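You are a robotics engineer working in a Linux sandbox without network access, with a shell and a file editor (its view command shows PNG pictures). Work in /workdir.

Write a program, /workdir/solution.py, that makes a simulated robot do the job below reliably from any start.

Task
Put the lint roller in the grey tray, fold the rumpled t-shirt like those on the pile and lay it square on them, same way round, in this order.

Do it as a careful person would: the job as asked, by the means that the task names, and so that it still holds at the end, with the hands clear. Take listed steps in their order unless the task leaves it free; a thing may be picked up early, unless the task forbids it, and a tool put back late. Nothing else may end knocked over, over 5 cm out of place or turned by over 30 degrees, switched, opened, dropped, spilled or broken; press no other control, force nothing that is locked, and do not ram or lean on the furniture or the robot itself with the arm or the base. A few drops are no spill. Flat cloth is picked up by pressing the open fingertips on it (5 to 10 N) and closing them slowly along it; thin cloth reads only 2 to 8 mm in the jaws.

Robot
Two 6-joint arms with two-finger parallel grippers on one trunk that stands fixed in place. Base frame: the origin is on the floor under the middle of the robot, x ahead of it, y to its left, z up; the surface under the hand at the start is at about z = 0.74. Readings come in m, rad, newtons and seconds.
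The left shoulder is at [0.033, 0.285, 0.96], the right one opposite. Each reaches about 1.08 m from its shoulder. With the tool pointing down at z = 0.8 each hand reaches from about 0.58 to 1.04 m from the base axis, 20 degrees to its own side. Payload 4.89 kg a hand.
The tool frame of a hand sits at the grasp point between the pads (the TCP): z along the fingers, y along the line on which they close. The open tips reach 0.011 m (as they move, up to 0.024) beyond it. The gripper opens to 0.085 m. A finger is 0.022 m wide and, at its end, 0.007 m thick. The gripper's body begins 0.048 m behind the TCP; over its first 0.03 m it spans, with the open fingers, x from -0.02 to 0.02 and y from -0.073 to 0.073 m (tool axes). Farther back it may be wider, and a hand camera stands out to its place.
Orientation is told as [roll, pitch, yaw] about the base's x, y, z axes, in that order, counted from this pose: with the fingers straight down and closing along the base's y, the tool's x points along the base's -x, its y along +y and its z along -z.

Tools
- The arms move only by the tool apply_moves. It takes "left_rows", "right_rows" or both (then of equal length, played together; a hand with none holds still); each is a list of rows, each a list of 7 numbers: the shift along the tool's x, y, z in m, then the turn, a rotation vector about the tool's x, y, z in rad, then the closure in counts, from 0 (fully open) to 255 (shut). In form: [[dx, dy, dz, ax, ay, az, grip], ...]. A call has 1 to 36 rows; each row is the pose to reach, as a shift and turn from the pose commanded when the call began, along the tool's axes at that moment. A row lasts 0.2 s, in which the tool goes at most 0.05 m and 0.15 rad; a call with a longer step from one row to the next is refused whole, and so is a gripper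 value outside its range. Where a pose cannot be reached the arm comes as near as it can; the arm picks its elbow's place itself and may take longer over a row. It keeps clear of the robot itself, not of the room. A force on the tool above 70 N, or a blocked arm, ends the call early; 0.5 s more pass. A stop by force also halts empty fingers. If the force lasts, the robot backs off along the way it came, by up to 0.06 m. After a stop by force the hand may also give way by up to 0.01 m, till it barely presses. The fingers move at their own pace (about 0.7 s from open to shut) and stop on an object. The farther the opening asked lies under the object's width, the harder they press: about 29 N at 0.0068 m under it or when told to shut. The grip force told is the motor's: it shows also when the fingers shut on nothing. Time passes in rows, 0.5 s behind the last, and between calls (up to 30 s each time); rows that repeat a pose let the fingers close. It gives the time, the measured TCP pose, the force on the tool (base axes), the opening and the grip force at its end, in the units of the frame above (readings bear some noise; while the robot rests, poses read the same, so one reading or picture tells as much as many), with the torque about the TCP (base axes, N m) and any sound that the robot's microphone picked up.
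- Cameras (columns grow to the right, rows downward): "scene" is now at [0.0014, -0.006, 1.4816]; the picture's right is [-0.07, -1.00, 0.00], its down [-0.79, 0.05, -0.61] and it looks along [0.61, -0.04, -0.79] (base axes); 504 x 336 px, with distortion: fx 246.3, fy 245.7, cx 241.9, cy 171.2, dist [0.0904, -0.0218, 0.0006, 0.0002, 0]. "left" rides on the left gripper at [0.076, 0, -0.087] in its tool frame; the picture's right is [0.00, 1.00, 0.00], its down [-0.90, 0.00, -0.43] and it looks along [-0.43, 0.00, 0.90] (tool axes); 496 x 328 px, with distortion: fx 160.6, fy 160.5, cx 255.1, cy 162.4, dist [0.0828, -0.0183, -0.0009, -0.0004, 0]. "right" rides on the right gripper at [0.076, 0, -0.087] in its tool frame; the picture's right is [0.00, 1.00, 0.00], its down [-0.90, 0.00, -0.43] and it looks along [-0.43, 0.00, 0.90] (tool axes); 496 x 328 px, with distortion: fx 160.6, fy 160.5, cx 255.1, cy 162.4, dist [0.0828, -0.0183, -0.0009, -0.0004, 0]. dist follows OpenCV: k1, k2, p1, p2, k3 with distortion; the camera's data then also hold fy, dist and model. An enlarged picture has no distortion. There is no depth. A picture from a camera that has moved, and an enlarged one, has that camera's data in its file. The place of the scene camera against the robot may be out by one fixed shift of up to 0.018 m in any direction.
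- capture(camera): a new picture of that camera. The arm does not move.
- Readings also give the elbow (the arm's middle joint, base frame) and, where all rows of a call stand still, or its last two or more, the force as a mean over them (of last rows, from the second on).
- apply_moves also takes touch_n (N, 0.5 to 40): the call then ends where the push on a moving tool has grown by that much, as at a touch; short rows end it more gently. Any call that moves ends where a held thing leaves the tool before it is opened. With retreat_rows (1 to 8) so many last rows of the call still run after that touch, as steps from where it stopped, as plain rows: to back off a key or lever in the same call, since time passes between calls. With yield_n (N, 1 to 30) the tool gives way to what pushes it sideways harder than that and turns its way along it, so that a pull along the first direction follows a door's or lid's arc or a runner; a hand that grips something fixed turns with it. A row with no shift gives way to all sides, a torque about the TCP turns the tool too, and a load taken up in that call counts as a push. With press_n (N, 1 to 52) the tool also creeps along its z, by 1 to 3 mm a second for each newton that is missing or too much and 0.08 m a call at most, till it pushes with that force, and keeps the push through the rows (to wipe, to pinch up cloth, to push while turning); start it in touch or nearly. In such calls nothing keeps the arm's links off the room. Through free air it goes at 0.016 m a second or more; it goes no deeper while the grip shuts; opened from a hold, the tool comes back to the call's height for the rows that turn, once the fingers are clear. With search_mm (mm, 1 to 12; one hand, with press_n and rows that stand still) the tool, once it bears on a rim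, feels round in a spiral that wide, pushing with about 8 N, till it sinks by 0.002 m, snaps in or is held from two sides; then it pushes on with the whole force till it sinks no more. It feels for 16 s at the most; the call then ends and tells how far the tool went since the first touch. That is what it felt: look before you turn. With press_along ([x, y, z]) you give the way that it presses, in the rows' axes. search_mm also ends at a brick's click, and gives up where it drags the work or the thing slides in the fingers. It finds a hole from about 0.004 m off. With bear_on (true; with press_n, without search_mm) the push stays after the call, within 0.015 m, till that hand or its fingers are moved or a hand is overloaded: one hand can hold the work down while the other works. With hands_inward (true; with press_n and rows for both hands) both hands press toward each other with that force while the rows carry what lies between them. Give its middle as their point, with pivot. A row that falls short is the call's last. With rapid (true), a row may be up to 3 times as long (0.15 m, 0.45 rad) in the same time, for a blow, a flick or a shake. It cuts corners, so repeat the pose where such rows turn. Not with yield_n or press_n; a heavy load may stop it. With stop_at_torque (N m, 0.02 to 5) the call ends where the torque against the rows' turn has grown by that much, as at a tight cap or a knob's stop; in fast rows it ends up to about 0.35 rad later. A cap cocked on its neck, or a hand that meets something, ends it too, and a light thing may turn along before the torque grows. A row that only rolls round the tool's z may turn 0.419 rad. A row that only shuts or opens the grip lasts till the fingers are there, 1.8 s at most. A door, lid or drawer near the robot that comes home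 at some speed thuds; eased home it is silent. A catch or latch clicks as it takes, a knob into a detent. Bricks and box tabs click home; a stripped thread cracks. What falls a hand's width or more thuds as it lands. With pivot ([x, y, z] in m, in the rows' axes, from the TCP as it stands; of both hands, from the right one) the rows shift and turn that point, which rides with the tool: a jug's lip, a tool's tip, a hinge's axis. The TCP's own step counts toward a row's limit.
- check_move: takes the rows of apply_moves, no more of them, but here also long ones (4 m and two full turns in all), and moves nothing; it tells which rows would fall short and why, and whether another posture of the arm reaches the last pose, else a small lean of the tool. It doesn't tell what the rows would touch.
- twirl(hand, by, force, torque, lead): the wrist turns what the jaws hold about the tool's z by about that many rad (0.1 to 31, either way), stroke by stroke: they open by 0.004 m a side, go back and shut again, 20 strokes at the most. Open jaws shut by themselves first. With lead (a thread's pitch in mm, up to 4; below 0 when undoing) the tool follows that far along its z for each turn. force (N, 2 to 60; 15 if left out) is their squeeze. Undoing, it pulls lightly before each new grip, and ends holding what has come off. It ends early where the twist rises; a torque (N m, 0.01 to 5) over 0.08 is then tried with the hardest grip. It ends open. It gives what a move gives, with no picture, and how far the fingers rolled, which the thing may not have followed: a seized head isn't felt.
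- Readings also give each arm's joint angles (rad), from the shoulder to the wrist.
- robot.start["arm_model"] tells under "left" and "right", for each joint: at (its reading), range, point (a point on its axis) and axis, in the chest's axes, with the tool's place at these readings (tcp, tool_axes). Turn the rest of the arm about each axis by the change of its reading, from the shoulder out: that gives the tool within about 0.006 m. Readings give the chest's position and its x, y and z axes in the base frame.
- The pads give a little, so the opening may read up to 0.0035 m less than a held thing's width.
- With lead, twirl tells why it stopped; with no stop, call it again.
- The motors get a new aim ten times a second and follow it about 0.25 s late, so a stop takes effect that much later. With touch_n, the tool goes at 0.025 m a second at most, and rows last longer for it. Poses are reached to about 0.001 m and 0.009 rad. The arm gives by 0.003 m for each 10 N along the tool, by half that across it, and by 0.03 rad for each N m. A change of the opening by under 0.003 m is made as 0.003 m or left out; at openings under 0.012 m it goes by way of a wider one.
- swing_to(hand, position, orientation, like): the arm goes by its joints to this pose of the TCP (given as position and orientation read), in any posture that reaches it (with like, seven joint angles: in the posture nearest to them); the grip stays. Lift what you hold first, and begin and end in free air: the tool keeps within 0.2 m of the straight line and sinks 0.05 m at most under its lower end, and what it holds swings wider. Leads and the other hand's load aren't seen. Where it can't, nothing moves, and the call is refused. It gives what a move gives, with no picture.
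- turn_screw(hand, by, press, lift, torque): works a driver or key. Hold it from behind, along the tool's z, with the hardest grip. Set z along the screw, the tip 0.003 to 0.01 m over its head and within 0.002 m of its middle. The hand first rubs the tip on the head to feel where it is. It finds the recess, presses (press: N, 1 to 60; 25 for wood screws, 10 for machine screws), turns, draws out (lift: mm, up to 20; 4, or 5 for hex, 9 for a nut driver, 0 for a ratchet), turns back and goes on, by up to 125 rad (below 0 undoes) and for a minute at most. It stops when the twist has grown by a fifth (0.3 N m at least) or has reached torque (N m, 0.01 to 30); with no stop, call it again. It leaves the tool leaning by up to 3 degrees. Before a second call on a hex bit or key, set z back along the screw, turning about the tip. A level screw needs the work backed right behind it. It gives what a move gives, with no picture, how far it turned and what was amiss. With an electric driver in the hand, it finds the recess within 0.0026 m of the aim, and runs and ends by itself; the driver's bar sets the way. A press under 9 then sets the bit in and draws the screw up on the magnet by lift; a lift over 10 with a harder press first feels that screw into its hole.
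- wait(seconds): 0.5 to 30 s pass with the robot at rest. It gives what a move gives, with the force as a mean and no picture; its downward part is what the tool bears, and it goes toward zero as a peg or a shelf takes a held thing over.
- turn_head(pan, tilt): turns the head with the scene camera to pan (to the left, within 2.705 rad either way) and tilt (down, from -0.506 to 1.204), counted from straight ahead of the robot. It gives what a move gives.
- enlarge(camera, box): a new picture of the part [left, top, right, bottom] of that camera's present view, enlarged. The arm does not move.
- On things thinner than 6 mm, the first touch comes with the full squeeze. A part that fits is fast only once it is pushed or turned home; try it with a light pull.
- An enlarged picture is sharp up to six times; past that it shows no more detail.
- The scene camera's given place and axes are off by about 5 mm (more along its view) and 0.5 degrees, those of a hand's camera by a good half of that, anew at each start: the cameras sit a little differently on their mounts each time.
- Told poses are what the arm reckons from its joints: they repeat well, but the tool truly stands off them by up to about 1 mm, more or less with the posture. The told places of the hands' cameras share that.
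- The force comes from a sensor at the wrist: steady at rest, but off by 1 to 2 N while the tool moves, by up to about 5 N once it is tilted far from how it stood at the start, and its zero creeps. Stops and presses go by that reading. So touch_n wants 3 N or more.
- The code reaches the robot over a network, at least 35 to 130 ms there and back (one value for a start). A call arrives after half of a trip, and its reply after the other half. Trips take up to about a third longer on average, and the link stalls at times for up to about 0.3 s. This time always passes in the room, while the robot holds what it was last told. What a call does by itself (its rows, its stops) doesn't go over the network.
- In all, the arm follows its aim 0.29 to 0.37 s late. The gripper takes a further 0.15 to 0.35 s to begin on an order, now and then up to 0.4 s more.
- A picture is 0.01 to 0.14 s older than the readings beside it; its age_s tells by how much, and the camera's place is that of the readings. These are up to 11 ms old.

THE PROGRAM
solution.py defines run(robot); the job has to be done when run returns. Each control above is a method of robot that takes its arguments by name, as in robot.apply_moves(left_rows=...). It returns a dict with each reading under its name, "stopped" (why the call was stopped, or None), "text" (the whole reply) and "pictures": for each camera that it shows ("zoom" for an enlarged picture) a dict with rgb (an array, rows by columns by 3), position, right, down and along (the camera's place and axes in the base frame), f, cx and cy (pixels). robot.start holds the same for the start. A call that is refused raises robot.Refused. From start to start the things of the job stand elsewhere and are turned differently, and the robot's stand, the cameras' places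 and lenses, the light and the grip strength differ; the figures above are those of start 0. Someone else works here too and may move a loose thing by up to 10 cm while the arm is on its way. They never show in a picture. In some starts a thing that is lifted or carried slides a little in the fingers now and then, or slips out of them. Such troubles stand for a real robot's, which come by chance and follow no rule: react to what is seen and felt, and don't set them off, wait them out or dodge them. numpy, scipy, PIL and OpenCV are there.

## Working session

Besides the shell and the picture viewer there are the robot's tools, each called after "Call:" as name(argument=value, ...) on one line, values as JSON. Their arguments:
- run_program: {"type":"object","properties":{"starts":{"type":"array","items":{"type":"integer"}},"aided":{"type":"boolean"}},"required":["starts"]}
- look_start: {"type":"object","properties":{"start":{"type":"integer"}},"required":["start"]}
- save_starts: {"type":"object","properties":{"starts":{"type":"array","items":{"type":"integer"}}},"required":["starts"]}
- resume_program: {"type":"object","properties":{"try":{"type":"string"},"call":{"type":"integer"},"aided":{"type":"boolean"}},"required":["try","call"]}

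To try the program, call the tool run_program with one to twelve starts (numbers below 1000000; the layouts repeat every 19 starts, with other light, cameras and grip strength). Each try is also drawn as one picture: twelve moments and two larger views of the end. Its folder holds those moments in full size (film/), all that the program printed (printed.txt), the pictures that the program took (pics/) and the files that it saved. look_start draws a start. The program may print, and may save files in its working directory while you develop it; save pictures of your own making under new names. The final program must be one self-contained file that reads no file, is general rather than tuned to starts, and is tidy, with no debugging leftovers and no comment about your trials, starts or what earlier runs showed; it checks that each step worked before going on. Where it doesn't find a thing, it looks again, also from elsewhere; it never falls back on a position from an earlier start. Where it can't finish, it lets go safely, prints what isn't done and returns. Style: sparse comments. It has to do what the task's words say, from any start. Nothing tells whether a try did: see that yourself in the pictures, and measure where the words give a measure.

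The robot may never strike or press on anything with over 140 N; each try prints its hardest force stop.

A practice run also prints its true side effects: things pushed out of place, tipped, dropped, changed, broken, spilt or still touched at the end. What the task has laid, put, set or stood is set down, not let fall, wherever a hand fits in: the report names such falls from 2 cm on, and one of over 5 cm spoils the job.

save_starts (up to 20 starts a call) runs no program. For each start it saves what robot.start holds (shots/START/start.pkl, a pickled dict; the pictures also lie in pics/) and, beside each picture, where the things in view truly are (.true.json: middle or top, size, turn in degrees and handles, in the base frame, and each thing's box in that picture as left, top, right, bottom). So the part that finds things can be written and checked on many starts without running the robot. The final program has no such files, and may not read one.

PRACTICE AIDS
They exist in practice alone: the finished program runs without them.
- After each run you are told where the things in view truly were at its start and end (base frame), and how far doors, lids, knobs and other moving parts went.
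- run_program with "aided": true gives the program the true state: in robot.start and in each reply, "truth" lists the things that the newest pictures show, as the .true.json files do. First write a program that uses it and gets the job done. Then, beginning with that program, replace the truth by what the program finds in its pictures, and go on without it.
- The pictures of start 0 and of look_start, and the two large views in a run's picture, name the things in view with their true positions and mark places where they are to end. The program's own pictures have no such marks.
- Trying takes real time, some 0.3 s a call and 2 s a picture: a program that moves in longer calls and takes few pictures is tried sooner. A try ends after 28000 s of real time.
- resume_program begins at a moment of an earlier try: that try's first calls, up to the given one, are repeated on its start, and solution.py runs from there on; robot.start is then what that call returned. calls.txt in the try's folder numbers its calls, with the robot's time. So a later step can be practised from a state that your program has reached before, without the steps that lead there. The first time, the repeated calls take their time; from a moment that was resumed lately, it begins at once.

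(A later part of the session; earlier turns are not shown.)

```bash
cd /workdir && ls && wc -l src/*.py dev/*.py && cat src/a_geom.py src/b_motion.py
```

```text
dev
pics
runs
shots
solution.py
src
start0
v
  132 src/a_geom.py
  111 src/b_motion.py
  117 src/c_view.py
  159 src/d_find.py
  213 src/e_job.py
   80 dev/base0.py
    9 dev/build.py
   14 dev/e1.py
   19 dev/e2.py
   31 dev/e3.py
    9 dev/e4.py
   46 dev/harness.py
   24 dev/kin.py
   37 dev/lib.py
   14 dev/mont.py
   11 dev/t1.py
   16 dev/t2.py
   17 dev/t3.py
    8 dev/t4.py
 1067 total
"""Lint roller into the tray; then spread the t-shirt, fold it and lay it on the pile."""
import numpy as np
import cv2
from scipy import ndimage, optimize
from scipy.spatial.transform import Rotation

HANDS = ('left', 'right')
SIDE = {'left': 1, 'right': -1}
OTHER = {'left': 'right', 'right': 'left'}
UP = np.array([0.0, 0.0, 1.0])
DOWNWARD = np.diag([-1.0, 1.0, -1.0])
OPEN, SHUT = 0.085, 0.0


class Trouble(Exception):
    """A step did not work out."""


# ---------------------------------------------------------------- geometry

def unit(v):
    v = np.asarray(v, float)
    return v / max(np.linalg.norm(v), 1e-9)


def norm(v):
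    return float(np.linalg.norm(v))


def at(xy, z):
    return np.array([xy[0], xy[1], z], float)


def heading(v):
    return float(np.arctan2(v[1], v[0]))


def along(angle):
    return np.array([np.cos(angle), np.sin(angle)])


def across(v):
    return np.array([-v[1], v[0]])


def wrap(angle, period=2 * np.pi):
    return (angle + period / 2) % period - period / 2


def rotation(rotvec):
    return cv2.Rodrigues(np.asarray(rotvec, float))[0]


def rotvec(matrix):
    return Rotation.from_matrix(matrix).as_rotvec()


def tool(yaw=0.0, lean=0.0):
    """Fingers down, turned by yaw, then leaning toward that heading about the closing line."""
    return rotation([0, 0, yaw]) @ rotation([0, -lean, 0]) @ DOWNWARD


def tip_length(opening):
    """How far the fingertips reach beyond the TCP."""
    return 0.024 - 0.057 * (1 - np.sqrt(1 - ((opening / 2 - 0.006) / 0.057) ** 2))


class Arm:
    """Closed-form kinematics of one arm, elbow up."""

    def __init__(self, hand, start):
        model = start['arm_model'][hand]
        point = np.array(model['point']) + start['chest position']
        self.side = SIDE[hand]
        self.base = point[0]
        self.limits = np.array(model['range'])[[0, 1, 3, 4, 5, 6]]
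        axis = np.array(model['axis'])

        def length(i, j):
            return norm(np.cross(point[j] - point[i], axis[i]))
        self.upper, self.fore, self.wrist = length(1, 3), length(3, 4), length(5, 6)
        self.offset = abs((point[5] - point[0]) @ axis[1])
        tcp = np.array(model['tcp']) + start['chest position']
        self.hand = abs((tcp - point[5]) @ axis[6])
        self.wrist = abs((point[6] - point[5]) @ axis[5])

    def solve(self, p, R):
        """Joint angles, the links' end points and the reach to spare; None if out of range."""
        z = R[:, 2]
        centre = p - self.hand * z - self.base
        out = centre[0] ** 2 + centre[1] ** 2 - self.offset ** 2
        if out < 0.005:
            return None
        out = np.sqrt(out)
        pan = heading(centre) + self.side * np.arctan2(self.offset, out)
        e, n = at(along(pan), 0), at(across(along(pan)), 0)
        sideways = self.side * (z @ n)
        if abs(sideways) > 0.93:
            return None
        phi = np.arctan2(-z[2], z @ e)
        w = np.sin(phi) * e + np.cos(phi) * UP
        a, b = out - self.wrist * np.sin(phi), centre[2] - self.wrist * np.cos(phi)
        spare = self.upper + self.fore - np.hypot(a, b)
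        bend = (a * a + b * b - self.upper ** 2 - self.fore ** 2) / (2 * self.upper * self.fore)
        if abs(bend) > 0.998:
            return None
        elbow = np.arccos(bend)
        lift = np.arctan2(a, b) - np.arctan2(self.fore * np.sin(elbow), self.upper + self.fore * bend)
        x = R[:, 0]
        roll = np.arctan2(self.side * (x @ np.cross(z, w)), -x @ w)
        q = np.array([-self.side * pan, lift, elbow, lift + elbow + np.pi / 2 - phi,
                      np.pi / 2 + np.arcsin(sideways), roll])
        if np.any(q < self.limits[:, 0] + 0.05) or np.any(q > self.limits[:, 1] - 0.05):
            return None
        joint = self.upper * (np.sin(lift) * e + np.cos(lift) * UP)
        inward = -self.side * self.offset * n
        chain = [inward, joint + inward, joint, a * e + b * UP, a * e + b * UP + inward, centre]
        return q, np.array(chain + [p - 0.03 * z - self.base]) + self.base, spare

    def reaches(self, p, R, spare=0.012):
        found = self.solve(p, R)
        return found is not None and found[2] >= spare

    def lean_to_reach(self, p, R, most=2.2):
        """R, leaning outward just as far as the reach needs."""
        axis = at(across(unit((p - self.base)[:2])), 0)
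        for spare in (0.025, 0.008):
            for lean in np.arange(0, most + 0.01, 0.04):
                leaning = rotation(-lean * axis) @ R
                if self.reaches(p, leaning, spare):
                    return leaning
        return None


# ---------------------------------------------------------------- motion

class Goal:
    """Where a hand is to go; what is None stays. R leans by itself where the reach needs it."""

    def __init__(self, p=None, R=None, opening=None):
        self.p = None if p is None else np.array(p, float)
        self.R, self.opening = R, opening


class Leg:
    """One straight stretch for one or both hands; pace is the longest step of a row."""

    def __init__(self, goals=None, pace=0.048, rows=1, **hands):
        self.goals, self.pace, self.rows = dict(goals or {}, **hands), pace, rows


FAST = 0.13


class Hands:
    def __init__(self, robot):
        self.robot = robot
        self.now = robot.start
        self.arm = {h: Arm(h, robot.start) for h in HANDS}
        self.p, self.R, self.opening = {}, {}, {}
        for h in HANDS:
            self.sync(h)
            self.opening[h] = OPEN if self.gap(h) > 0.02 else SHUT
        self.wanted = dict(self.R)

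    def pose(self, h):
        turn = Rotation.from_euler('xyz', self.now[h + '_orientation']).as_matrix()
        return np.array(self.now[h + '_position'], float), turn @ DOWNWARD

    def sync(self, h):
        self.p[h], self.R[h] = self.pose(h)

    def gap(self, h):
        return self.now[h + '_opening']

    def force(self, h):
        return np.array(self.now[h + '_force'], float)

    def plan(self, legs, state=None):
        """Rows as absolute poses for each hand, and the orientations wanted at the end."""
        moving = [h for h in HANDS if any(h in leg.goals for leg in legs)]
        now = {h: (self.p[h], self.R[h], self.opening[h], self.wanted[h]) for h in moving}
        now.update(state or {})
        rows = {h: [] for h in moving}
        for leg in legs:
            begin, end = dict(now), {}
            for h in moving:
                goal, (p, _, opening, wanted) = leg.goals.get(h, Goal()), now[h]
                end[h] = (p if goal.p is None else goal.p, wanted if goal.R is None else goal.R,
                          opening if goal.opening is None else goal.opening)
            pieces = max(1, int(np.ceil(max(norm(end[h][0] - now[h][0]) for h in moving) / (8 * 0.048))))
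            for piece in range(1, pieces + 1):
                part, to = piece / pieces, {}
                for h in moving:
                    p0, R0, opening0, wanted0 = begin[h]
                    p = p0 + part * (end[h][0] - p0)
                    wanted = wanted0 @ rotation(part * rotvec(wanted0.T @ end[h][1]))
                    still = norm(p - p0) < 1e-6 and norm(wanted - wanted0) < 1e-6
                    R = R0 if still else self.arm[h].lean_to_reach(p, wanted)
                    if R is None:
                        raise Trouble(f'the {h} hand cannot reach {np.round(p, 2)}')
                    to[h] = (p, R, opening0 + part * (end[h][2] - opening0), wanted)
                turns = {h: rotvec(now[h][1].T @ to[h][1]) for h in moving}
                turn_pace = 0.14 if leg.pace <= 0.05 else 0.3
                count = max([leg.rows] + [int(np.ceil(max(norm(to[h][0] - now[h][0]) / leg.pace,
                                                           norm(turns[h]) / turn_pace))) for h in moving])
                for h in moving:
                    p0, R0, opening0, _ = now[h]
                    rows[h] += [(p0 + u * (to[h][0] - p0), R0 @ rotation(u * turns[h]),
                                 opening0 + u * (to[h][2] - opening0)) for u in np.arange(1, count + 1) / count]
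                now = to
        return rows, {h: now[h][3] for h in moving}

    def go(self, *legs, **options):
        """Play the legs. Returns True where a touch that was asked for ended them."""
        rows, wanted = self.plan(legs)
        if any(leg.pace > 0.05 for leg in legs):
            options['rapid'] = True
        count = len(next(iter(rows.values())))
        for first in range(0, count, 36):
            batch = {h: poses[first:first + 36] for h, poses in rows.items()}
            call = {h + '_rows': [[*map(float, self.R[h].T @ (p - self.p[h])), *map(float, rotvec(self.R[h].T @ R)),
                                   float(np.clip(255 * (1 - opening / OPEN), 0, 255))] for p, R, opening in poses]
                    for h, poses in batch.items()}
            try:
                self.now = self.robot.apply_moves(**call, **options)
            except self.robot.Refused as refusal:
                raise Trouble(f'a move was refused: {refusal}')
            short = 'out of reach' in self.now['text']
            for h, poses in batch.items():
                self.p[h], self.R[h], self.opening[h] = poses[-1]
                self.wanted[h] = wanted[h]
                off = norm(self.pose(h)[0] - self.p[h])
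                if self.now['stopped'] or short or (off > 0.002 and self.p[h][2] > self.clear_height):
                    self.sync(h)
                    short = short and (off > 0.01 or len(batch) > 1)
            if self.now['stopped'] and 'touch_n' in options and 'as was asked' in self.now['stopped']:
                return True
            if self.now['stopped'] or short:
                raise Trouble(self.now['stopped'] or 'a move fell short')
        return False

    clear_height = 0.85
```

```bash
cd /workdir && cat src/c_view.py src/d_find.py
```

```text
# ---------------------------------------------------------------- pictures

def project(picture, points):
    d = np.asarray(points, np.float32) - np.asarray(picture['position'], np.float32)
    axes = np.array([picture['right'], picture['down'], picture['along']], np.float32)
    x, y, z = np.moveaxis(d @ axes.T, -1, 0)
    z = np.maximum(z, 1e-3)
    x, y = np.clip(x / z, -2.2, 2.2), np.clip(y / z, -2.2, 2.2)
    if picture.get('dist') is not None:
        k1, k2, p1, p2, k3 = np.float32(picture['dist'])
        r2 = np.minimum(x * x + y * y, 3.2)
        k = 1 + r2 * (k1 + r2 * (k2 + r2 * k3))
        x, y = (x * k + 2 * p1 * x * y + p2 * (r2 + 2 * x * x),
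                y * k + p1 * (r2 + 2 * y * y) + 2 * p2 * x * y)
    return np.stack([picture['cx'] + picture['f'] * x, picture['cy'] + picture.get('fy', picture['f']) * y], -1)


def ray(picture, pixel):
    f = picture['f']
    matrix = np.array([[f, 0, picture['cx']], [0, picture.get('fy', f), picture['cy']], [0, 0, 1]])
    dist = np.asarray(picture['dist'], float) if picture.get('dist') is not None else None
    x, y = cv2.undistortPoints(np.array([[pixel]], float), matrix, dist).ravel()
    return unit(x * np.asarray(picture['right']) + y * np.asarray(picture['down']) + picture['along'])


class Grid:
    """A map of a level plane: rows run with x, columns with y."""

    def __init__(self, low, high, cell):
        self.low, self.cell = np.array(low, float), cell
        self.shape = tuple(np.ceil((np.array(high) - self.low) / cell).astype(int) + 1)
        self.xy = np.float32(self.low + cell * np.moveaxis(np.indices(self.shape), 0, -1))

    def pixels(self, xy):
        return ((np.asarray(xy) - self.low) / self.cell)[..., ::-1]

    def places(self, pixels):
        return self.low + self.cell * np.asarray(pixels, float)[..., ::-1]

    def fill(self, polygon):
        mask = np.zeros(self.shape, np.uint8)
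        cv2.fillPoly(mask, [np.int32(np.round(16 * self.pixels(polygon)))], 1, shift=4)
        return mask > 0

    def disc(self, radius):
        size = 2 * max(1, int(round(radius / self.cell))) + 1
        return cv2.getStructuringElement(cv2.MORPH_ELLIPSE, (size, size))

    def morph(self, mask, kind, radius):
        return cv2.morphologyEx(np.uint8(mask), kind, self.disc(radius)) > 0

    def blobs(self, mask, least):
        """Connected parts of at least that area, the largest first."""
        count, labels, stats, _ = cv2.connectedComponentsWithStats(np.uint8(mask))
        order = 1 + np.argsort(-stats[1:, cv2.CC_STAT_AREA])
        return [labels == i for i in order if stats[i, cv2.CC_STAT_AREA] * self.cell ** 2 >= least]

    def area(self, mask):
        return np.count_nonzero(mask) * self.cell ** 2

    def outline(self, mask):
        contours = cv2.findContours(np.uint8(mask), cv2.RETR_EXTERNAL, cv2.CHAIN_APPROX_NONE)[0]
        return self.places(max(contours, key=len)[:, 0])

    def view(self, picture, z):
        """The picture's colours on the plane at height z, and where they are valid."""
        uv = np.float32(project(picture, np.dstack([self.xy, np.full(self.shape, z, np.float32)])))
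        rgb = cv2.remap(picture['rgb'], uv, None, cv2.INTER_LINEAR)
        seen = cv2.remap(np.uint8(~picture['hidden']), uv, None, cv2.INTER_NEAREST) > 0
        return rgb, seen


def tint(rgb):
    """Above 0 for blue, below 0 for wood, near 0 for grey and white."""
    rgb = np.float32(rgb)
    return (rgb[..., 2] - rgb[..., 0]) / (rgb[..., 2] + rgb[..., 0] + 12)


def robot_mask(picture, hands):
    """Where the arms and grippers stand in a picture."""
    mask = np.zeros(picture['rgb'].shape[:2], np.uint8)
    balls = []
    for h in HANDS:
        p, R = hands.pose(h)
        found = hands.arm[h].solve(p, R)
        own = norm(p + R @ [0.076, 0, -0.087] - picture['position']) < 0.03
        if found is not None:
            chain = list(found[1][:-1]) + [p - 0.15 * R[:, 2]]
            for a, b, radius in zip(chain, chain[1:], (0.085, 0.075, 0.068, 0.062, 0.062, 0.055)):
                balls += [(a + u * (b - a), radius) for u in np.linspace(0, 1, 3 + int(norm(b - a) / 0.03))]
            balls += [(chain[5] - 0.04 * R[:, 2], 0.06), (chain[1] + 0.3 * (chain[1] - chain[2]), 0.08)]
        if not own:
            balls.append((p + R @ [0.07, 0, -0.095], 0.04))
        half = hands.gap(h) / 2
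        tip = tip_length(2 * half)
        parts = [[(x, y, z) for x in (-0.03, 0.03) for y in (-0.04, 0.04) for z in (-0.15, -0.052)]]
        for s in (-1, 1):
            parts.append([(x, s * (half + y), z) for x in (-0.013, 0.013) for y in (-0.002, 0.012)
                          for z in (tip + 0.002, tip - 0.045)])
            parts.append([(x, s * y, z) for x in (-0.021, 0.021)
                          for y, z in ((half - 0.002, tip - 0.04), (half + 0.03, tip - 0.042), (0.075, -0.07), (0, -0.085))])
        for part in parts:
            corners = p + np.array(part) @ R.T
            if np.any((corners - picture['position']) @ picture['along'] > 0.02):
                pairs = [a + u * (b - a) for a in corners for b in corners for u in (0.2, 0.4)]
                ahead = [q for q in pairs + list(corners) if (q - picture['position']) @ picture['along'] > 0.01]
                cv2.fillConvexPoly(mask, cv2.convexHull(np.int32(project(picture, np.array(ahead)))), 1)
    ring = np.array([along(a) for a in np.linspace(0, 2 * np.pi, 12, endpoint=False)])
    for centre, radius in balls:
        sight = centre - picture['position']
        if sight @ picture['along'] > 0.3 * norm(sight) and norm(sight) > 1.2 * radius:
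            a = unit(np.cross(sight, picture['down']))
            rim = centre + 1.08 * radius * (ring[:, :1] * a + ring[:, 1:] * np.cross(unit(sight), a))
            cv2.fillConvexPoly(mask, cv2.convexHull(np.int32(project(picture, rim))), 1)
    return mask > 0


WOOD_TINT, CLOTH_TINT = -0.31, 0.26


def colour_cast(pictures):
    """How far a camera's tints are off, judged by the wooden top."""
    values = np.concatenate([tint(p['rgb'])[~p['hidden'] & (p['rgb'].max(2) > 70)] for p in pictures])
    values = values[values < -0.2]
    if len(values) < 2000:
        return 0.0
    counts, edges = np.histogram(values, np.arange(-0.5, -0.245, 0.005))
    return float(edges[np.argmax(ndimage.gaussian_filter1d(np.float32(counts), 3))] - WOOD_TINT)


class Map:
    """One or more pictures laid on a level plane; each cell is taken from the steepest view of it."""

    def __init__(self, grid, pictures, z):
        self.grid, self.z = grid, z
        self.rgb = np.zeros(grid.shape + (3,), np.uint8)
        self.tint = np.zeros(grid.shape, np.float32)
        best = np.full(grid.shape, np.inf, np.float32)
        for picture in pictures:
            rgb, seen = grid.view(picture, z)
            x, y, height = picture['position'] - at((0, 0), z)
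            cost = np.float32(np.hypot(grid.xy[..., 0] - x, grid.xy[..., 1] - y) / height + picture['doubt'])
            take = seen & (cost < best)
            best[take] = cost[take]
            self.rgb[take] = rgb[take]
            self.tint[take] = (tint(rgb) - picture['cast'])[take]
        self.seen = np.isfinite(best)
        self.wood = self.seen & (self.tint < -0.225)
        self.blue = self.seen & (self.tint > 0.12)

    def cloth(self, within=True):
        """Blue parts out to their true edges, with prints and dark folds filled in."""
        grid = self.grid
        core = grid.morph(self.blue & within, cv2.MORPH_OPEN, 0.004)
        mask = grid.morph(core, cv2.MORPH_DILATE, 0.008) & self.seen & (self.tint > -0.06) & within
        return ndimage.binary_fill_holes(mask)


class Box:
    """A rectangle on a plane; its length runs along the heading yaw."""

    def __init__(self, centre, length, width, yaw):
        self.centre, self.length, self.width, self.yaw = np.array(centre, float), length, width, yaw

    @classmethod
    def around(cls, points):
        centre, (a, b), angle = cv2.minAreaRect(np.float32(points))
        yaw = np.radians(angle) + (0 if a >= b else np.pi / 2)
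        return cls(centre, max(a, b), min(a, b), wrap(yaw, np.pi))

    def place(self, ahead, left):
        return self.centre + ahead * along(self.yaw) + left * across(along(self.yaw))

    def local(self, points):
        return (np.asarray(points) - self.centre) @ np.array([along(self.yaw), across(along(self.yaw))]).T

    def corners(self, margin=0.0):
        a, b = self.length / 2 + margin, self.width / 2 + margin
        return np.array([self.place(a, b), self.place(a, -b), self.place(-a, -b), self.place(-a, b)])


def find_table(top):
    """Near, far, right and left bounds of the wooden top."""
    grid = top.grid
    parts = grid.blobs(grid.morph(top.wood, cv2.MORPH_OPEN, 0.012), 0.03)
    if not parts:
        return None
    wood = np.any(parts, 0)
    rows = np.flatnonzero(wood.sum(1) * grid.cell > 0.3)
    columns = np.flatnonzero(wood.sum(0) * grid.cell > 0.15)
    if not len(rows) or not len(columns):
        return None
    (near, right), (far, left) = grid.places([[columns[0], rows[0]], [columns[-1], rows[-1]]])
    return near, far, right, left


def grey_things(top, table):
    grid = top.grid
    cloth = grid.morph(top.cloth(), cv2.MORPH_DILATE, 0.006)
    mask = top.seen & (top.tint > -0.17) & ~cloth & table
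    return grid.blobs(ndimage.binary_fill_holes(grid.morph(mask, cv2.MORPH_OPEN, 0.005)), 0.003)


def whole(top, mask):
    """Nothing of the thing can be hidden or out of the picture."""
    return bool(top.seen[top.grid.morph(mask, cv2.MORPH_DILATE, 0.008)].all())


def find_tray(top, table):
    for mask in grey_things(top, table):
        box = Box.around(top.grid.outline(mask))
        if 0.24 < box.length < 0.4 and 0.09 < box.width < 0.2 and whole(top, mask):
            return box
    return None


def find_roller(top, table):
    """A box whose heading points from the handle to the roll."""
    grid = top.grid
    for mask in grey_things(top, table):
        points = grid.xy[mask].astype(float)
        middle = points.mean(0)
        axis = np.linalg.svd(points - middle, full_matrices=False)[2][0]
        for _ in range(2):
            s = (points - middle) @ axis
            low, high = s.min(), s.max()
            ends = [points[abs(s - low - part * (high - low)) < 0.02] for part in (0.2, 0.75)]
            if min(map(len, ends)) == 0:
                break
            if len(ends[0]) > len(ends[1]):
                axis = -axis
        else:
            handle, roll = (end.mean(0) for end in ends)
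            width = len(ends[1]) * grid.cell ** 2 / 0.04
            if 0.17 < high - low < 0.28 and 0.035 < width < 0.08 and whole(top, mask):
                axis = unit(roll - handle)
                s = (points - handle) @ axis
                return Box(handle + axis * (s.min() + s.max()) / 2, np.ptp(s), width, heading(axis))
    return None


def fit_box(points, yaw):
    """The rectangle that the middle parts of an outline's four sides follow."""
    box = Box.around(points)
    if abs(wrap(box.yaw - yaw, np.pi)) > np.pi / 4:
        box = Box(box.centre, box.width, box.length, box.yaw + np.pi / 2)
    box.yaw = yaw + wrap(box.yaw - yaw, np.pi)
    for _ in range(3):
        a, b = box.local(points).T
        sides = [(a, b, abs(b) < 0.42 * box.width, 1), (b, a, abs(a) < 0.42 * box.length, -1)]
        edges, turns = [], []
        for depth, run, middle, sense in sides:
            for sign in (1, -1):
                on = middle & (sign * depth > 0)
                if on.sum() < 10:
                    return box
                edges.append(np.mean(depth[on]))
                turns.append((-sense * np.polyfit(run[on], depth[on], 1)[0], np.ptp(run[on]) ** 3))
        turn = np.average([t for t, _ in turns], weights=[w for _, w in turns])
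        box = Box(box.place((edges[0] + edges[1]) / 2, (edges[2] + edges[3]) / 2),
                  edges[0] - edges[1], edges[2] - edges[3], box.yaw + turn)
    return box


def find_pile(top, table):
    """The blue thing with the squarest outline."""
    found = []
    for mask in top.grid.blobs(top.cloth(table), 0.06):
        box = Box.around(top.grid.outline(mask))
        found.append((top.grid.area(mask) / (box.length * box.width), mask))
    if not found:
        return None
    fullness, mask = max(found, key=lambda item: item[0])
    return mask if fullness > 0.8 else None
```

```bash
cd /workdir && cat src/e_job.py; cat dev/build.py dev/harness.py dev/lib.py dev/e4.py dev/show.sh dev/mont.py
```

```text
# ---------------------------------------------------------------- the job

class Job:
    def __init__(self, robot):
        self.robot = robot
        self.hands = Hands(robot)
        self.go = self.hands.go
        self.z = 0.74
        self.level = {h: self.z for h in HANDS}
        self.cast = {}
        self.first = [self.label(camera, robot.start['pictures'][camera]) for camera in HANDS + ('scene',)]

    # ---- looking

    def label(self, camera, picture):
        picture = dict(picture, rgb=np.ascontiguousarray(picture['rgb'], np.uint8),
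                       position=np.array(picture['position'], float), doubt=float(camera == 'scene'))
        picture['hidden'] = robot_mask(picture, self.hands)
        if camera not in self.cast:
            self.cast[camera] = colour_cast([picture])
        picture['cast'] = self.cast[camera]
        return picture

    def picture(self, camera):
        return self.label(camera, self.robot.capture(camera=camera)['pictures'][camera])

    def enlarged(self, camera, picture, points):
        """A sharper picture of the part of the view that holds these points."""
        height, width = picture['rgb'].shape[:2]
        uv = project(picture, points)
        low = np.clip(uv.min(0) - 3, 0, (width - 30, height - 20))
        high = np.clip(uv.max(0) + 3, low + (30, 20), (width, height))
        reply = self.robot.enlarge(camera=camera, box=[int(v) for v in (*low, *high)])
        return self.label(camera, reply['pictures']['zoom'])

    def over(self, h, xy, height):
        """A goal from which the hand's camera looks down on that place, as nearly as the arm reaches."""
        p = at(xy, self.z + height)
        arm = self.hands.arm[h]
        p[0] = max(p[0], 0.36)
        for _ in range(40):
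            if arm.lean_to_reach(p, tool(), 0.25) is not None:
                break
            p[:2] += 0.02 * unit(arm.base[:2] - p[:2])
        return Goal(p, tool(), OPEN)

    def on_table(self, grid, margin=0.012):
        near, far, right, left = self.table
        return grid.fill([(near + margin, right + margin), (far - margin, right + margin),
                          (far - margin, left - margin), (near + margin, left - margin)])

    def survey(self):
        room = Grid((0.1, -1.3), (1.5, 1.3), 0.006)
        self.table = find_table(Map(room, self.first, self.z))
        for pan in (0.0, 0.6, -0.6):
            if self.table is None:
                self.robot.turn_head(pan=pan, tilt=0.85)
                self.table = find_table(Map(room, [self.picture('scene')], self.z))
        if self.table is None:
            raise Trouble('the table is not in sight')
        near, far, right, left = self.table
        for shift in (0.0, 0.1, -0.08):
            self.go(Leg(left=self.over('left', (near + 0.27 + shift, left - 0.3), 0.42),
                        right=self.over('right', (near + 0.33 + shift, right + 0.3), 0.45), pace=FAST))
            self.cast = {'scene': self.cast['scene']}
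            pictures = [self.picture(h) for h in HANDS]
            seen = find_table(Map(room, pictures, self.z))
            if seen is None:
                continue
            self.table = (seen[0], far, seen[2], seen[3])
            self.grid = Grid((seen[0] - 0.15, seen[2] - 0.03), (far, seen[3] + 0.03), 0.003)
            top = Map(self.grid, pictures, self.z + 0.03)
            table = self.on_table(self.grid)
            self.tray, pile = find_tray(top, table), find_pile(top, table)
            save('survey', top.rgb) #D
            if self.tray is not None and pile is not None:
                self.pile = Box.around(self.grid.outline(pile))
                return pictures
        raise Trouble('the tray or the pile is not in sight')

    def feel(self, spots):
        """Heights of the surfaces under these places, by a light touch of the shut fingers."""
        hands, heights = self.hands, {}
        self.go(Leg({h: Goal(at(xy, z + 0.1), tool(), SHUT) for h, (xy, z) in spots.items()}, FAST),
                Leg({h: Goal(at(xy, z + 0.04)) for h, (xy, z) in spots.items()}))
        for h, (xy, z) in spots.items():
            idle = hands.force(h)[2]
            if not self.go(Leg({h: Goal(at(xy, z - 0.01))}, 0.003), touch_n=5):
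                raise Trouble('no surface was felt')
            p, R = hands.pose(h)
            heights[h] = p[2] - fingertip_depth(R, SHUT)
            note('felt', h, heights[h], hands.force(h)[2] - idle) #D
        self.go(Leg({h: Goal(at(xy, z + 0.15)) for h, (xy, z) in spots.items()}, FAST))
        return heights

    def measure_pile(self):
        spot = self.pile.place(-0.1, 0)
        bare = self.tray.place(-0.05, 0.12)
        heights = self.feel({'left': (bare, self.z), 'right': (spot, self.z + 0.045)})
        self.z, self.pile_z = heights['left'], heights['right']
        self.go(Leg(left=self.over('left', self.tray.place(0.02, 0), 0.33),
                    right=self.over('right', self.pile.place(0.01, 0), 0.42), pace=FAST))
        picture = self.picture('right')
        sharp = self.enlarged('right', picture, [at(c, self.pile_z) for c in self.pile.corners(0.04)])
        grid = Grid(self.pile.centre - 0.3, self.pile.centre + 0.3, 0.002)
        top = Map(grid, [sharp], self.pile_z - 0.004)
        mask = find_pile(top, grid.fill(self.pile.corners(0.04)))
        save('pile', top.rgb) #D
        if mask is None:
            raise Trouble('the pile is not in sight')
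        self.pile = fit_box(grid.outline(mask), self.pile.yaw)
        note('pile', self.pile.centre, self.pile.length, self.pile.width, np.degrees(self.pile.yaw), self.pile_z, whole(top, mask)) #D

    # ---- the roller and the tray

    def locate(self, finder, pictures, z):
        return finder(Map(self.grid, pictures, z), self.on_table(self.grid))

    def search(self, finder, z, near):
        """Look for a thing from where the hands are, then from other places."""
        x, y = near
        for offset in (None, (0.0, 0.42), (0.1, 0.5), (-0.1, 0.36), (0.22, 0.45)):
            if offset is not None:
                middle = np.clip(y, self.table[2] + 0.4, self.table[3] - 0.4)
                self.go(Leg({h: self.over(h, (x + offset[0], middle + 0.22 * SIDE[h]), offset[1]) for h in HANDS}, FAST))
            pictures = [self.picture(h) for h in HANDS]
            pictures.sort(key=lambda picture: norm(picture['position'][:2] - near))
            for views in ([pictures[0]], [pictures[1]], pictures):
                found = self.locate(finder, views, z)
                if found is not None:
                    return found
        return None

    def roller_plan(self, roller, hands=HANDS):
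        """The hand, grip and laying pose with the least lean; by way of the table's middle if need be."""
        grip = at(roller.place(-HANDLE, 0), self.z + ROLL)
        between = Box(((self.tray.centre[0] + roller.centre[0]) / 2, roller.centre[1]), 0, 0, 0)
        options = []
        for h in hands:
            arm = self.hands.arm[h]
            for lean in np.arange(0, 0.61, 0.05):
                for flip in (0, np.pi):
                    yaw = wrap(roller.yaw + flip)
                    for sign in (1, -1):
                        R = tool(yaw, sign * lean)
                        if abs(yaw) > 2.2 or not all(arm.reaches(grip + dz * UP, R) for dz in (0, 0.1)):
                            continue
                        for ahead in (0, np.pi):
                            turn = wrap(self.tray.yaw + ahead - roller.yaw)
                            spot = at(self.tray.centre - HANDLE * along(roller.yaw + turn), self.z + ROLL + TRAY_FLOOR)
                            laid = tool(yaw + turn, sign * lean)
                            if abs(yaw + turn) < 2.9 and all(arm.reaches(spot + dz * UP, laid) for dz in (0, 0.1)):
                                options.append((lean + 0.2 * abs(turn) + 0.1 * abs(yaw), h, grip, R, spot, laid))
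        return min(options, key=lambda option: option[0])[1:] if options else None

    def rest(self, h):
        """A place out of the other hand's way."""
        y = (self.table[3] - 0.1, self.table[2] + 0.15)[h == 'right']
        y = max(y, 0.45) if h == 'left' else min(y, -0.45)
        return self.over(h, (0.45, y), 0.4)

    def stow_roller(self):
        hands = self.hands
        near = (self.tray.centre + 2 * self.pile.centre) / 3
        for _ in range(6):
            roller = self.search(find_roller, self.z + ROLL, near)
            if roller is None:
                raise Trouble('the lint roller is not in sight')
            near = roller.centre
            plan = self.roller_plan(roller)
            if plan is None:
                raise Trouble('the lint roller is out of reach')
            h = plan[0]
            self.go(Leg({h: Goal(plan[2] + 0.16 * UP, plan[3], OPEN), OTHER[h]: self.rest(OTHER[h])}, FAST))
            closer = self.locate(find_roller, [self.picture(h)], self.z + ROLL)
            note('roller', roller.centre, np.degrees(roller.yaw), closer and (closer.centre, np.degrees(closer.yaw), closer.length, closer.width)) #D
            plan = self.roller_plan(closer or roller, [h])
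            if plan is None:
                continue
            _, grip, R, spot, laid = plan
            self.go(Leg({h: Goal(grip + 0.07 * UP, R, 0.06)}), Leg({h: Goal(grip + 0.003 * UP)}, 0.03))
            self.go(Leg({h: Goal(opening=SHUT)}))
            note('roller gap', hands.gap(h)) #D
            self.go(Leg({h: Goal(grip + 0.2 * UP)}))
            self.go(Leg({h: Goal(at(spot, self.z + 0.23), laid)}), Leg({h: Goal(spot + 0.012 * UP)}))
            self.go(Leg({h: Goal(spot)}, 0.003), touch_n=4)
            self.go(Leg({h: Goal(opening=0.05)}), Leg({h: Goal(spot + 0.15 * UP)}))
            self.go(Leg({h: self.rest(h)}, FAST))
            return

    def slide_tray(self, shift):
        """Take the tray by its left wall and slide it along the table."""
        hands = self.hands
        self.go(Leg(left=self.over('left', self.tray.place(0.02, 0), 0.3), pace=FAST))
        self.tray = self.search(find_tray, self.z + TRAY_RIM, self.tray.centre) or self.tray
        note('tray', self.tray.centre, self.tray.length, self.tray.width, np.degrees(self.tray.yaw)) #D
        grip = at(self.tray.place(0, self.tray.width / 2 - 0.005), self.z + 0.036)
        self.go(Leg(left=Goal(grip + 0.08 * UP, tool(self.tray.yaw), 0.03), pace=FAST))
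        self.go(Leg(left=Goal(grip), pace=0.03), Leg(left=Goal(opening=SHUT)))
        note('tray gap', hands.gap('left')) #D
        self.go(Leg(left=Goal(grip + at(shift, 0)), pace=0.02), Leg(left=Goal(opening=0.03)),
                Leg(left=Goal(grip + at(shift, 0.12))))
        self.tray.centre += shift


ROLL, HANDLE, TRAY_FLOOR, TRAY_RIM = 0.0255, 0.04, 0.004, 0.028


def fingertip_depth(R, opening):
    """How far below the TCP the fingertips' lowest edge lies."""
    return -tip_length(opening) * R[2, 2] + 0.011 * abs(R[2, 0])
import sys,glob
src=''.join(open(f).read() for f in sorted(glob.glob('/workdir/src/*.py')))
if len(sys.argv)>1 and sys.argv[1]=='final':
    src=''.join(l for l in src.splitlines(True) if not l.rstrip().endswith('#D'))
else:
    for f in sys.argv[1:]: src+='\n'+open(f).read()
    src+='\n'+open('/workdir/dev/harness.py').read()
compile(src,'solution.py','exec')
open('/workdir/solution.py','w').write(src)
import time as _time, pickle as _pickle, traceback as _tb
_T0 = _time.time()
_LOG = open('log.txt', 'a')
_STATE = {'n': 0, 'truth': None}
def _fmt(v):
    if isinstance(v, (float, np.floating)): return '%.4g' % v if abs(v) > 10 else '%.3f' % v
    if isinstance(v, (np.ndarray, tuple, list)): return '[' + ' '.join(_fmt(x) for x in v) + ']'
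    if isinstance(v, dict): return '{' + ', '.join(f'{k}:{_fmt(x)}' for k, x in v.items()) + '}'
    return str(v)
def note(*a): _LOG.write('# ' + ' '.join(_fmt(x) for x in a) + '\n'); _LOG.flush()
def save(name, im, flip=True):
    im = np.dstack([np.uint8(im) * 255] * 3) if im.ndim == 2 else im
    cv2.imwrite('d%03d_%s.png' % (_STATE['n'], name), np.ascontiguousarray(im[::-1, ::-1, ::-1] if flip else im[:, :, ::-1]))
def true_shirt(): return _STATE['truth']
def keep(name, obj): _pickle.dump(obj, open('k%03d_%s.pkl' % (_STATE['n'], name), 'wb'))
class Proxy:
    def __init__(s, robot):
        s._r = robot; s.start = robot.start; s.Refused = robot.Refused; s._f = open('replies.pkl', 'ab'); s._store('start', {}, robot.start)
    def _store(s, name, kw, o):
        for t in o.get('truth') or []:
            if t['name'] == 'blue work t-shirt': _STATE['truth'] = t
        d = dict(o)
        d['pictures'] = {c: dict(p, rgb=cv2.imencode('.png', np.asarray(p['rgb'], np.uint8), [cv2.IMWRITE_PNG_COMPRESSION, 1])[1]) for c, p in (o.get('pictures') or {}).items()}
        _pickle.dump((_STATE['n'], name, kw, d), s._f); s._f.flush()
    def __getattr__(s, name):
        f = getattr(s._r, name)
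        def call(**kw):
            _STATE['n'] += 1
            try: o = f(**kw)
            except Exception as e:
                note('REFUSED', name, e); raise
            s._store(name, kw, o)
            if 'left_position' in o:
                rows = len(kw.get('left_rows') or kw.get('right_rows') or [])
                _LOG.write('%d %s%s r%.0f t%.1f %s %s\n' % (_STATE['n'], name[:5], rows, _time.time() - _T0, o['clock'], ' '.join('%s%s F%s o%.1f' % (h[0].upper(), _fmt(o[h + '_position']), _fmt([str(x) for x in o[h + '_force']]), 1000 * o[h + '_opening']) for h in HANDS if h + '_rows' in kw), (o['stopped'] or '')[:100]))
                for l in o['text'].split('\n'):
                    if (':' not in l[:26] and 'allow a turn' not in l and not l.startswith('stopped')) or 'sound' in l: _LOG.write('   !! ' + l[:200] + '\n')
                _LOG.flush()
            return o
        return call
_run = run
def run(robot):
    try: _run(Proxy(robot))
    except Exception:
        note('CRASH', _tb.format_exc())
    note('end real', _time.time() - _T0, 'cpu', _time.process_time())
import pickle,time,types,glob,sys,json,os
sys.path.insert(0,'/workdir/dev')
from mont import mont
for f in sorted(glob.glob('/workdir/src/*.py')): exec(compile(open(f).read(),f,'exec'))
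def start(i): return pickle.load(open(f'/workdir/shots/{i}/start.pkl','rb'))
def truth(i):
    d={}
    for c in ('scene','left','right'):
        for t in json.load(open(f'/workdir/shots/{i}/pics/000_{c}.true.json'))['things']:
            if 'centre' in t and not (t['name'].startswith('folded') and t['centre'][2]<0.76): d[t['name']]=t
    return d
def show(im):
    return np.ascontiguousarray(im[::-1,::-1,::-1] if im.ndim==3 else np.dstack([np.uint8(im[::-1,::-1])*(255 if im.dtype==bool else 1)]*3))
def note(*a): print('#',*[np.round(x,3) if isinstance(x,(float,np.ndarray,np.floating)) else x for x in a])
def save(*a,**k): pass
def keep(*a,**k): pass
def replies(d):
    out=[]
    with open(d+'/replies.pkl','rb') as f:
        while True:
            try: out.append(pickle.load(f))
            except Exception: break
    return out
def pics_of(d, want=None):
    """labelled pictures of a run: list of (n, camera, picture, reading, truth)"""
    R=replies(d); st=R[0][3]; H=Hands(types.SimpleNamespace(start=st)); cast={}; out=[]
    for n,name,kw,o in R:
        if 'left_position' in o: H.now=o
        for c,p in o['pictures'].items():
            cam=kw.get('camera',c)
            if want is not None and n not in want and n>0: continue
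            p=dict(p,rgb=cv2.imdecode(p['rgb'],1),doubt=float(cam=='scene')); p['hidden']=robot_mask(p,H)
            if cam not in cast: cast[cam]=colour_cast([p])
            p['cast']=cast[cam]
            t=[t for t in o.get('truth') or [] if t['name']=='blue work t-shirt']
            out.append((n,cam,p,H.now,t[0] if t else None))
    return out
def run(robot):
    job = Job(robot)
    job.survey()
    note('table', job.table, 'tray', job.tray.centre, job.tray.length, job.tray.width, 'cast', job.cast)
    job.measure_pile()
    job.stow_roller()
    job.slide_tray(np.array([0, 0.16]))
    job.go(Leg(left=job.over('left', job.tray.place(0.02, 0), 0.3), pace=FAST))
    job.picture('left')
#!/bin/bash
# show.sh RUN pattern : logs of a batch
cd /workdir; date
for d in $(ls -d runs/$1*); do echo "== $d"; grep -E "${2:-^#|!!}" $d/log.txt | cut -c1-${3:-200}; done
import sys,cv2,numpy as np,glob,os
def mont(files,out,cols=3,w=504,h=336):
    ims=[]
    for f in files:
        im=cv2.imread(f) if isinstance(f,str) else f
        s=min(w/im.shape[1],h/im.shape[0]); im=cv2.resize(im,None,fx=s,fy=s,interpolation=cv2.INTER_CUBIC if s>1 else cv2.INTER_AREA)
        c=np.zeros((h,w,3),np.uint8); c[:min(h,im.shape[0]),:min(w,im.shape[1])]=im[:h,:w]
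        if isinstance(f,str): cv2.putText(c,os.path.basename(f)[:-4],(3,16),0,0.5,(0,255,255),1)
        ims.append(c)
    while len(ims)%cols: ims.append(ims[0]*0)
    cv2.imwrite(out,np.vstack([np.hstack(ims[i:i+cols]) for i in range(0,len(ims),cols)]))
if __name__=='__main__':
    cols=int(sys.argv[1]); w=int(sys.argv[2])
    mont(sys.argv[3:],'/workdir/v/m.png',cols,w,w*2//3)
```

View /workdir/start0/pics/000_scene.png

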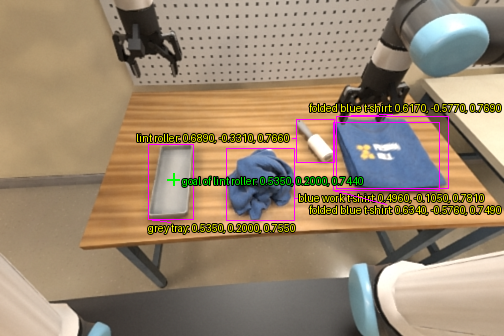

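```bash
cd /workdir && ls runs runs/005_start0 runs/005_start0/pics | head -80; cat runs/005_start0/log.txt | cut -c1-200; python3 -c "
import json
for t in json.load(open('shots/0/pics/000_scene.true.json'))['things']: print(t)"
```

```text
runs:
002_start0
003_start0
004_start0
004_start3
004_start4
004_start6
005_start0
005_start1
005_start15
005_start2
005_start6
005_start9

runs/005_start0:
calls.txt
d003_survey.png
d010_pile.png
film
film.png
log.txt
pics
printed.txt
replies.pkl
solution.py

runs/005_start0/pics:
000_left.json
000_left.png
000_right.json
000_right.png
000_scene.json
000_scene.png
002_left.json
002_left.png
003_right.json
003_right.png
011_right.json
011_right.png
012_zoom.json
012_zoom.png
013_left.json
013_left.png
014_right.json
014_right.png
1 apply3 r2 t1.5 L[0.581 0.158 1.160] F[-0.2 0.3 -0.2] o85.2 R[0.639 -0.556 1.189] F[0.1 -0.2 -0.5] o85.2 
# table [0.340 1.108 -0.850 0.446] tray [0.536 0.192] 0.297 0.135 cast {scene:-0.025, left:-0.020, right:-0.005}
4 apply5 r6 t3.6 L[0.487 0.312 0.781] F[0.3 -0.2 0.7] o0.0 R[0.513 -0.577 0.826] F[0.7 0.1 0.6] o0.0 
5 apply17 r9 t5.8 L[0.487 0.312 0.764] F[-0.2 -0.2 0.6] o0.0 stopped in row 8 (left hand): the force on the tool changed by as much as was asked; the commanded p
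# felt left 0.740 -0.100
6 apply17 r14 t8.6 R[0.513 -0.577 0.802] F[0.2 -0.4 1.3] o0.0 stopped in row 11 (right hand): the force on the tool changed by as much as was asked; the commanded
# felt right 0.778 0.700
7 apply2 r16 t9.9 L[0.486 0.313 0.890] F[0.0 0.0 0.1] o0.0 R[0.512 -0.577 0.935] F[-0.3 -0.3 -0.7] o0.0 
8 apply2 r18 t11.7 L[0.557 0.192 1.070] F[0.4 0.0 -0.1] o85.2 R[0.622 -0.581 1.160] F[0.3 -0.2 0.0] o85.2 
# pile [0.608 -0.581] 0.337 0.273 -1.968 0.778 True
# CRASH Traceback (most recent call last):
  File "solution.py", line 786, in run
    try: _run(Proxy(robot))
         ~~~~^^^^^^^^^^^^^^
  File "solution.py", line 739, in run
    job.stow_roller()
    ~~~~~~~~~~~~~~~^^
  File "solution.py", line 695, in stow_roller
    self.go(Leg({h: Goal(plan[2] + 0.16 * UP, plan[3], OPEN), OTHER[h]: self.rest(OTHER[h])}, FAST))
    ~~~~~~~^^^^^^^^^^^^^^^^^^^^^^^^^^^^^^^^^^^^^^^^^^^^^^^^^^^^^^^^^^^^^^^^^^^^^^^^^^^^^^^^^^^^^^^^^
  File "solution.py", line 216, in go
    rows, wanted = self.plan(legs)
                   ~~~~~~~~~^^^^^^
  File "solution.py", line 197, in plan
    wanted = wanted0 @ rotation(part * rotvec(wanted0.T @ end[h][1]))
                                       ~~~~~~^^^^^^^^^^^^^^^^^^^^^^^
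  File "solution.py", line 55, in rotvec
    return Rotation.from_matrix(matrix).as_rotvec()
           ~~~~~~~~~~~~~~~~~~~~^^^^^^^^
  File "scipy/spatial/transform/_rotation.pyx", line 1128, in scipy.spatial.transform._rotation.Rotation.from_matrix
ValueError: Expected `matrix` to have shape (3, 3) or (N, 3, 3), got (3,)

# end real 21.83 cpu 1.066
{'name': 'lint roller', 'centre': [0.689, -0.331, 0.766], 'size': [0.217, 0.051, 0.051], 'yaw': -161.0, 'tilt': 0, 'foot_top_z': [0.74, 0.791], 'handles': [[0.742, -0.313, 0.766]], 'box': [296, 119, 334, 162]}
{'name': 'grey tray', 'top': [0.535, 0.2, 0.744], 'size': [0.28, 0.1], 'yaw': 0.0}
{'name': 'blue work t-shirt', 'centre': [0.496, -0.105, 0.781], 'corners': [[0.356, -0.063, 0.752], [0.475, -0.217, 0.771], [0.637, -0.106, 0.742], [0.514, 0.014, 0.751]], 'top_z': 0.881, 'own_corners': [[0.36, -0.061, 0.742], [0.496, -0.086, 0.741], [0.41, -0.182, 0.743], [0.426, -0.026, 0.741]], 'lies_open': 0.13, 'neck': [0.636, -0.114, 0.749], 'box': [226, 148, 294, 220]}
{'name': 'grey tray', 'centre': [0.535, 0.2, 0.755], 'size': [0.3, 0.12, 0.03], 'yaw': 0.0, 'tilt': 0, 'foot_top_z': [0.74, 0.77], 'box': [148, 144, 193, 219]}
{'name': 'folded blue t-shirt', 'centre': [0.617, -0.577, 0.769], 'size': [0.286, 0.372, 0.02], 'yaw': -92.0, 'tilt': 0, 'foot_top_z': [0.76, 0.779], 'box': [336, 116, 448, 188]}
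{'name': 'folded blue t-shirt', 'centre': [0.634, -0.576, 0.749], 'size': [0.286, 0.372, 0.02], 'yaw': -95.0, 'tilt': 0, 'foot_top_z': [0.736, 0.762], 'box': [333, 122, 439, 190]}
```

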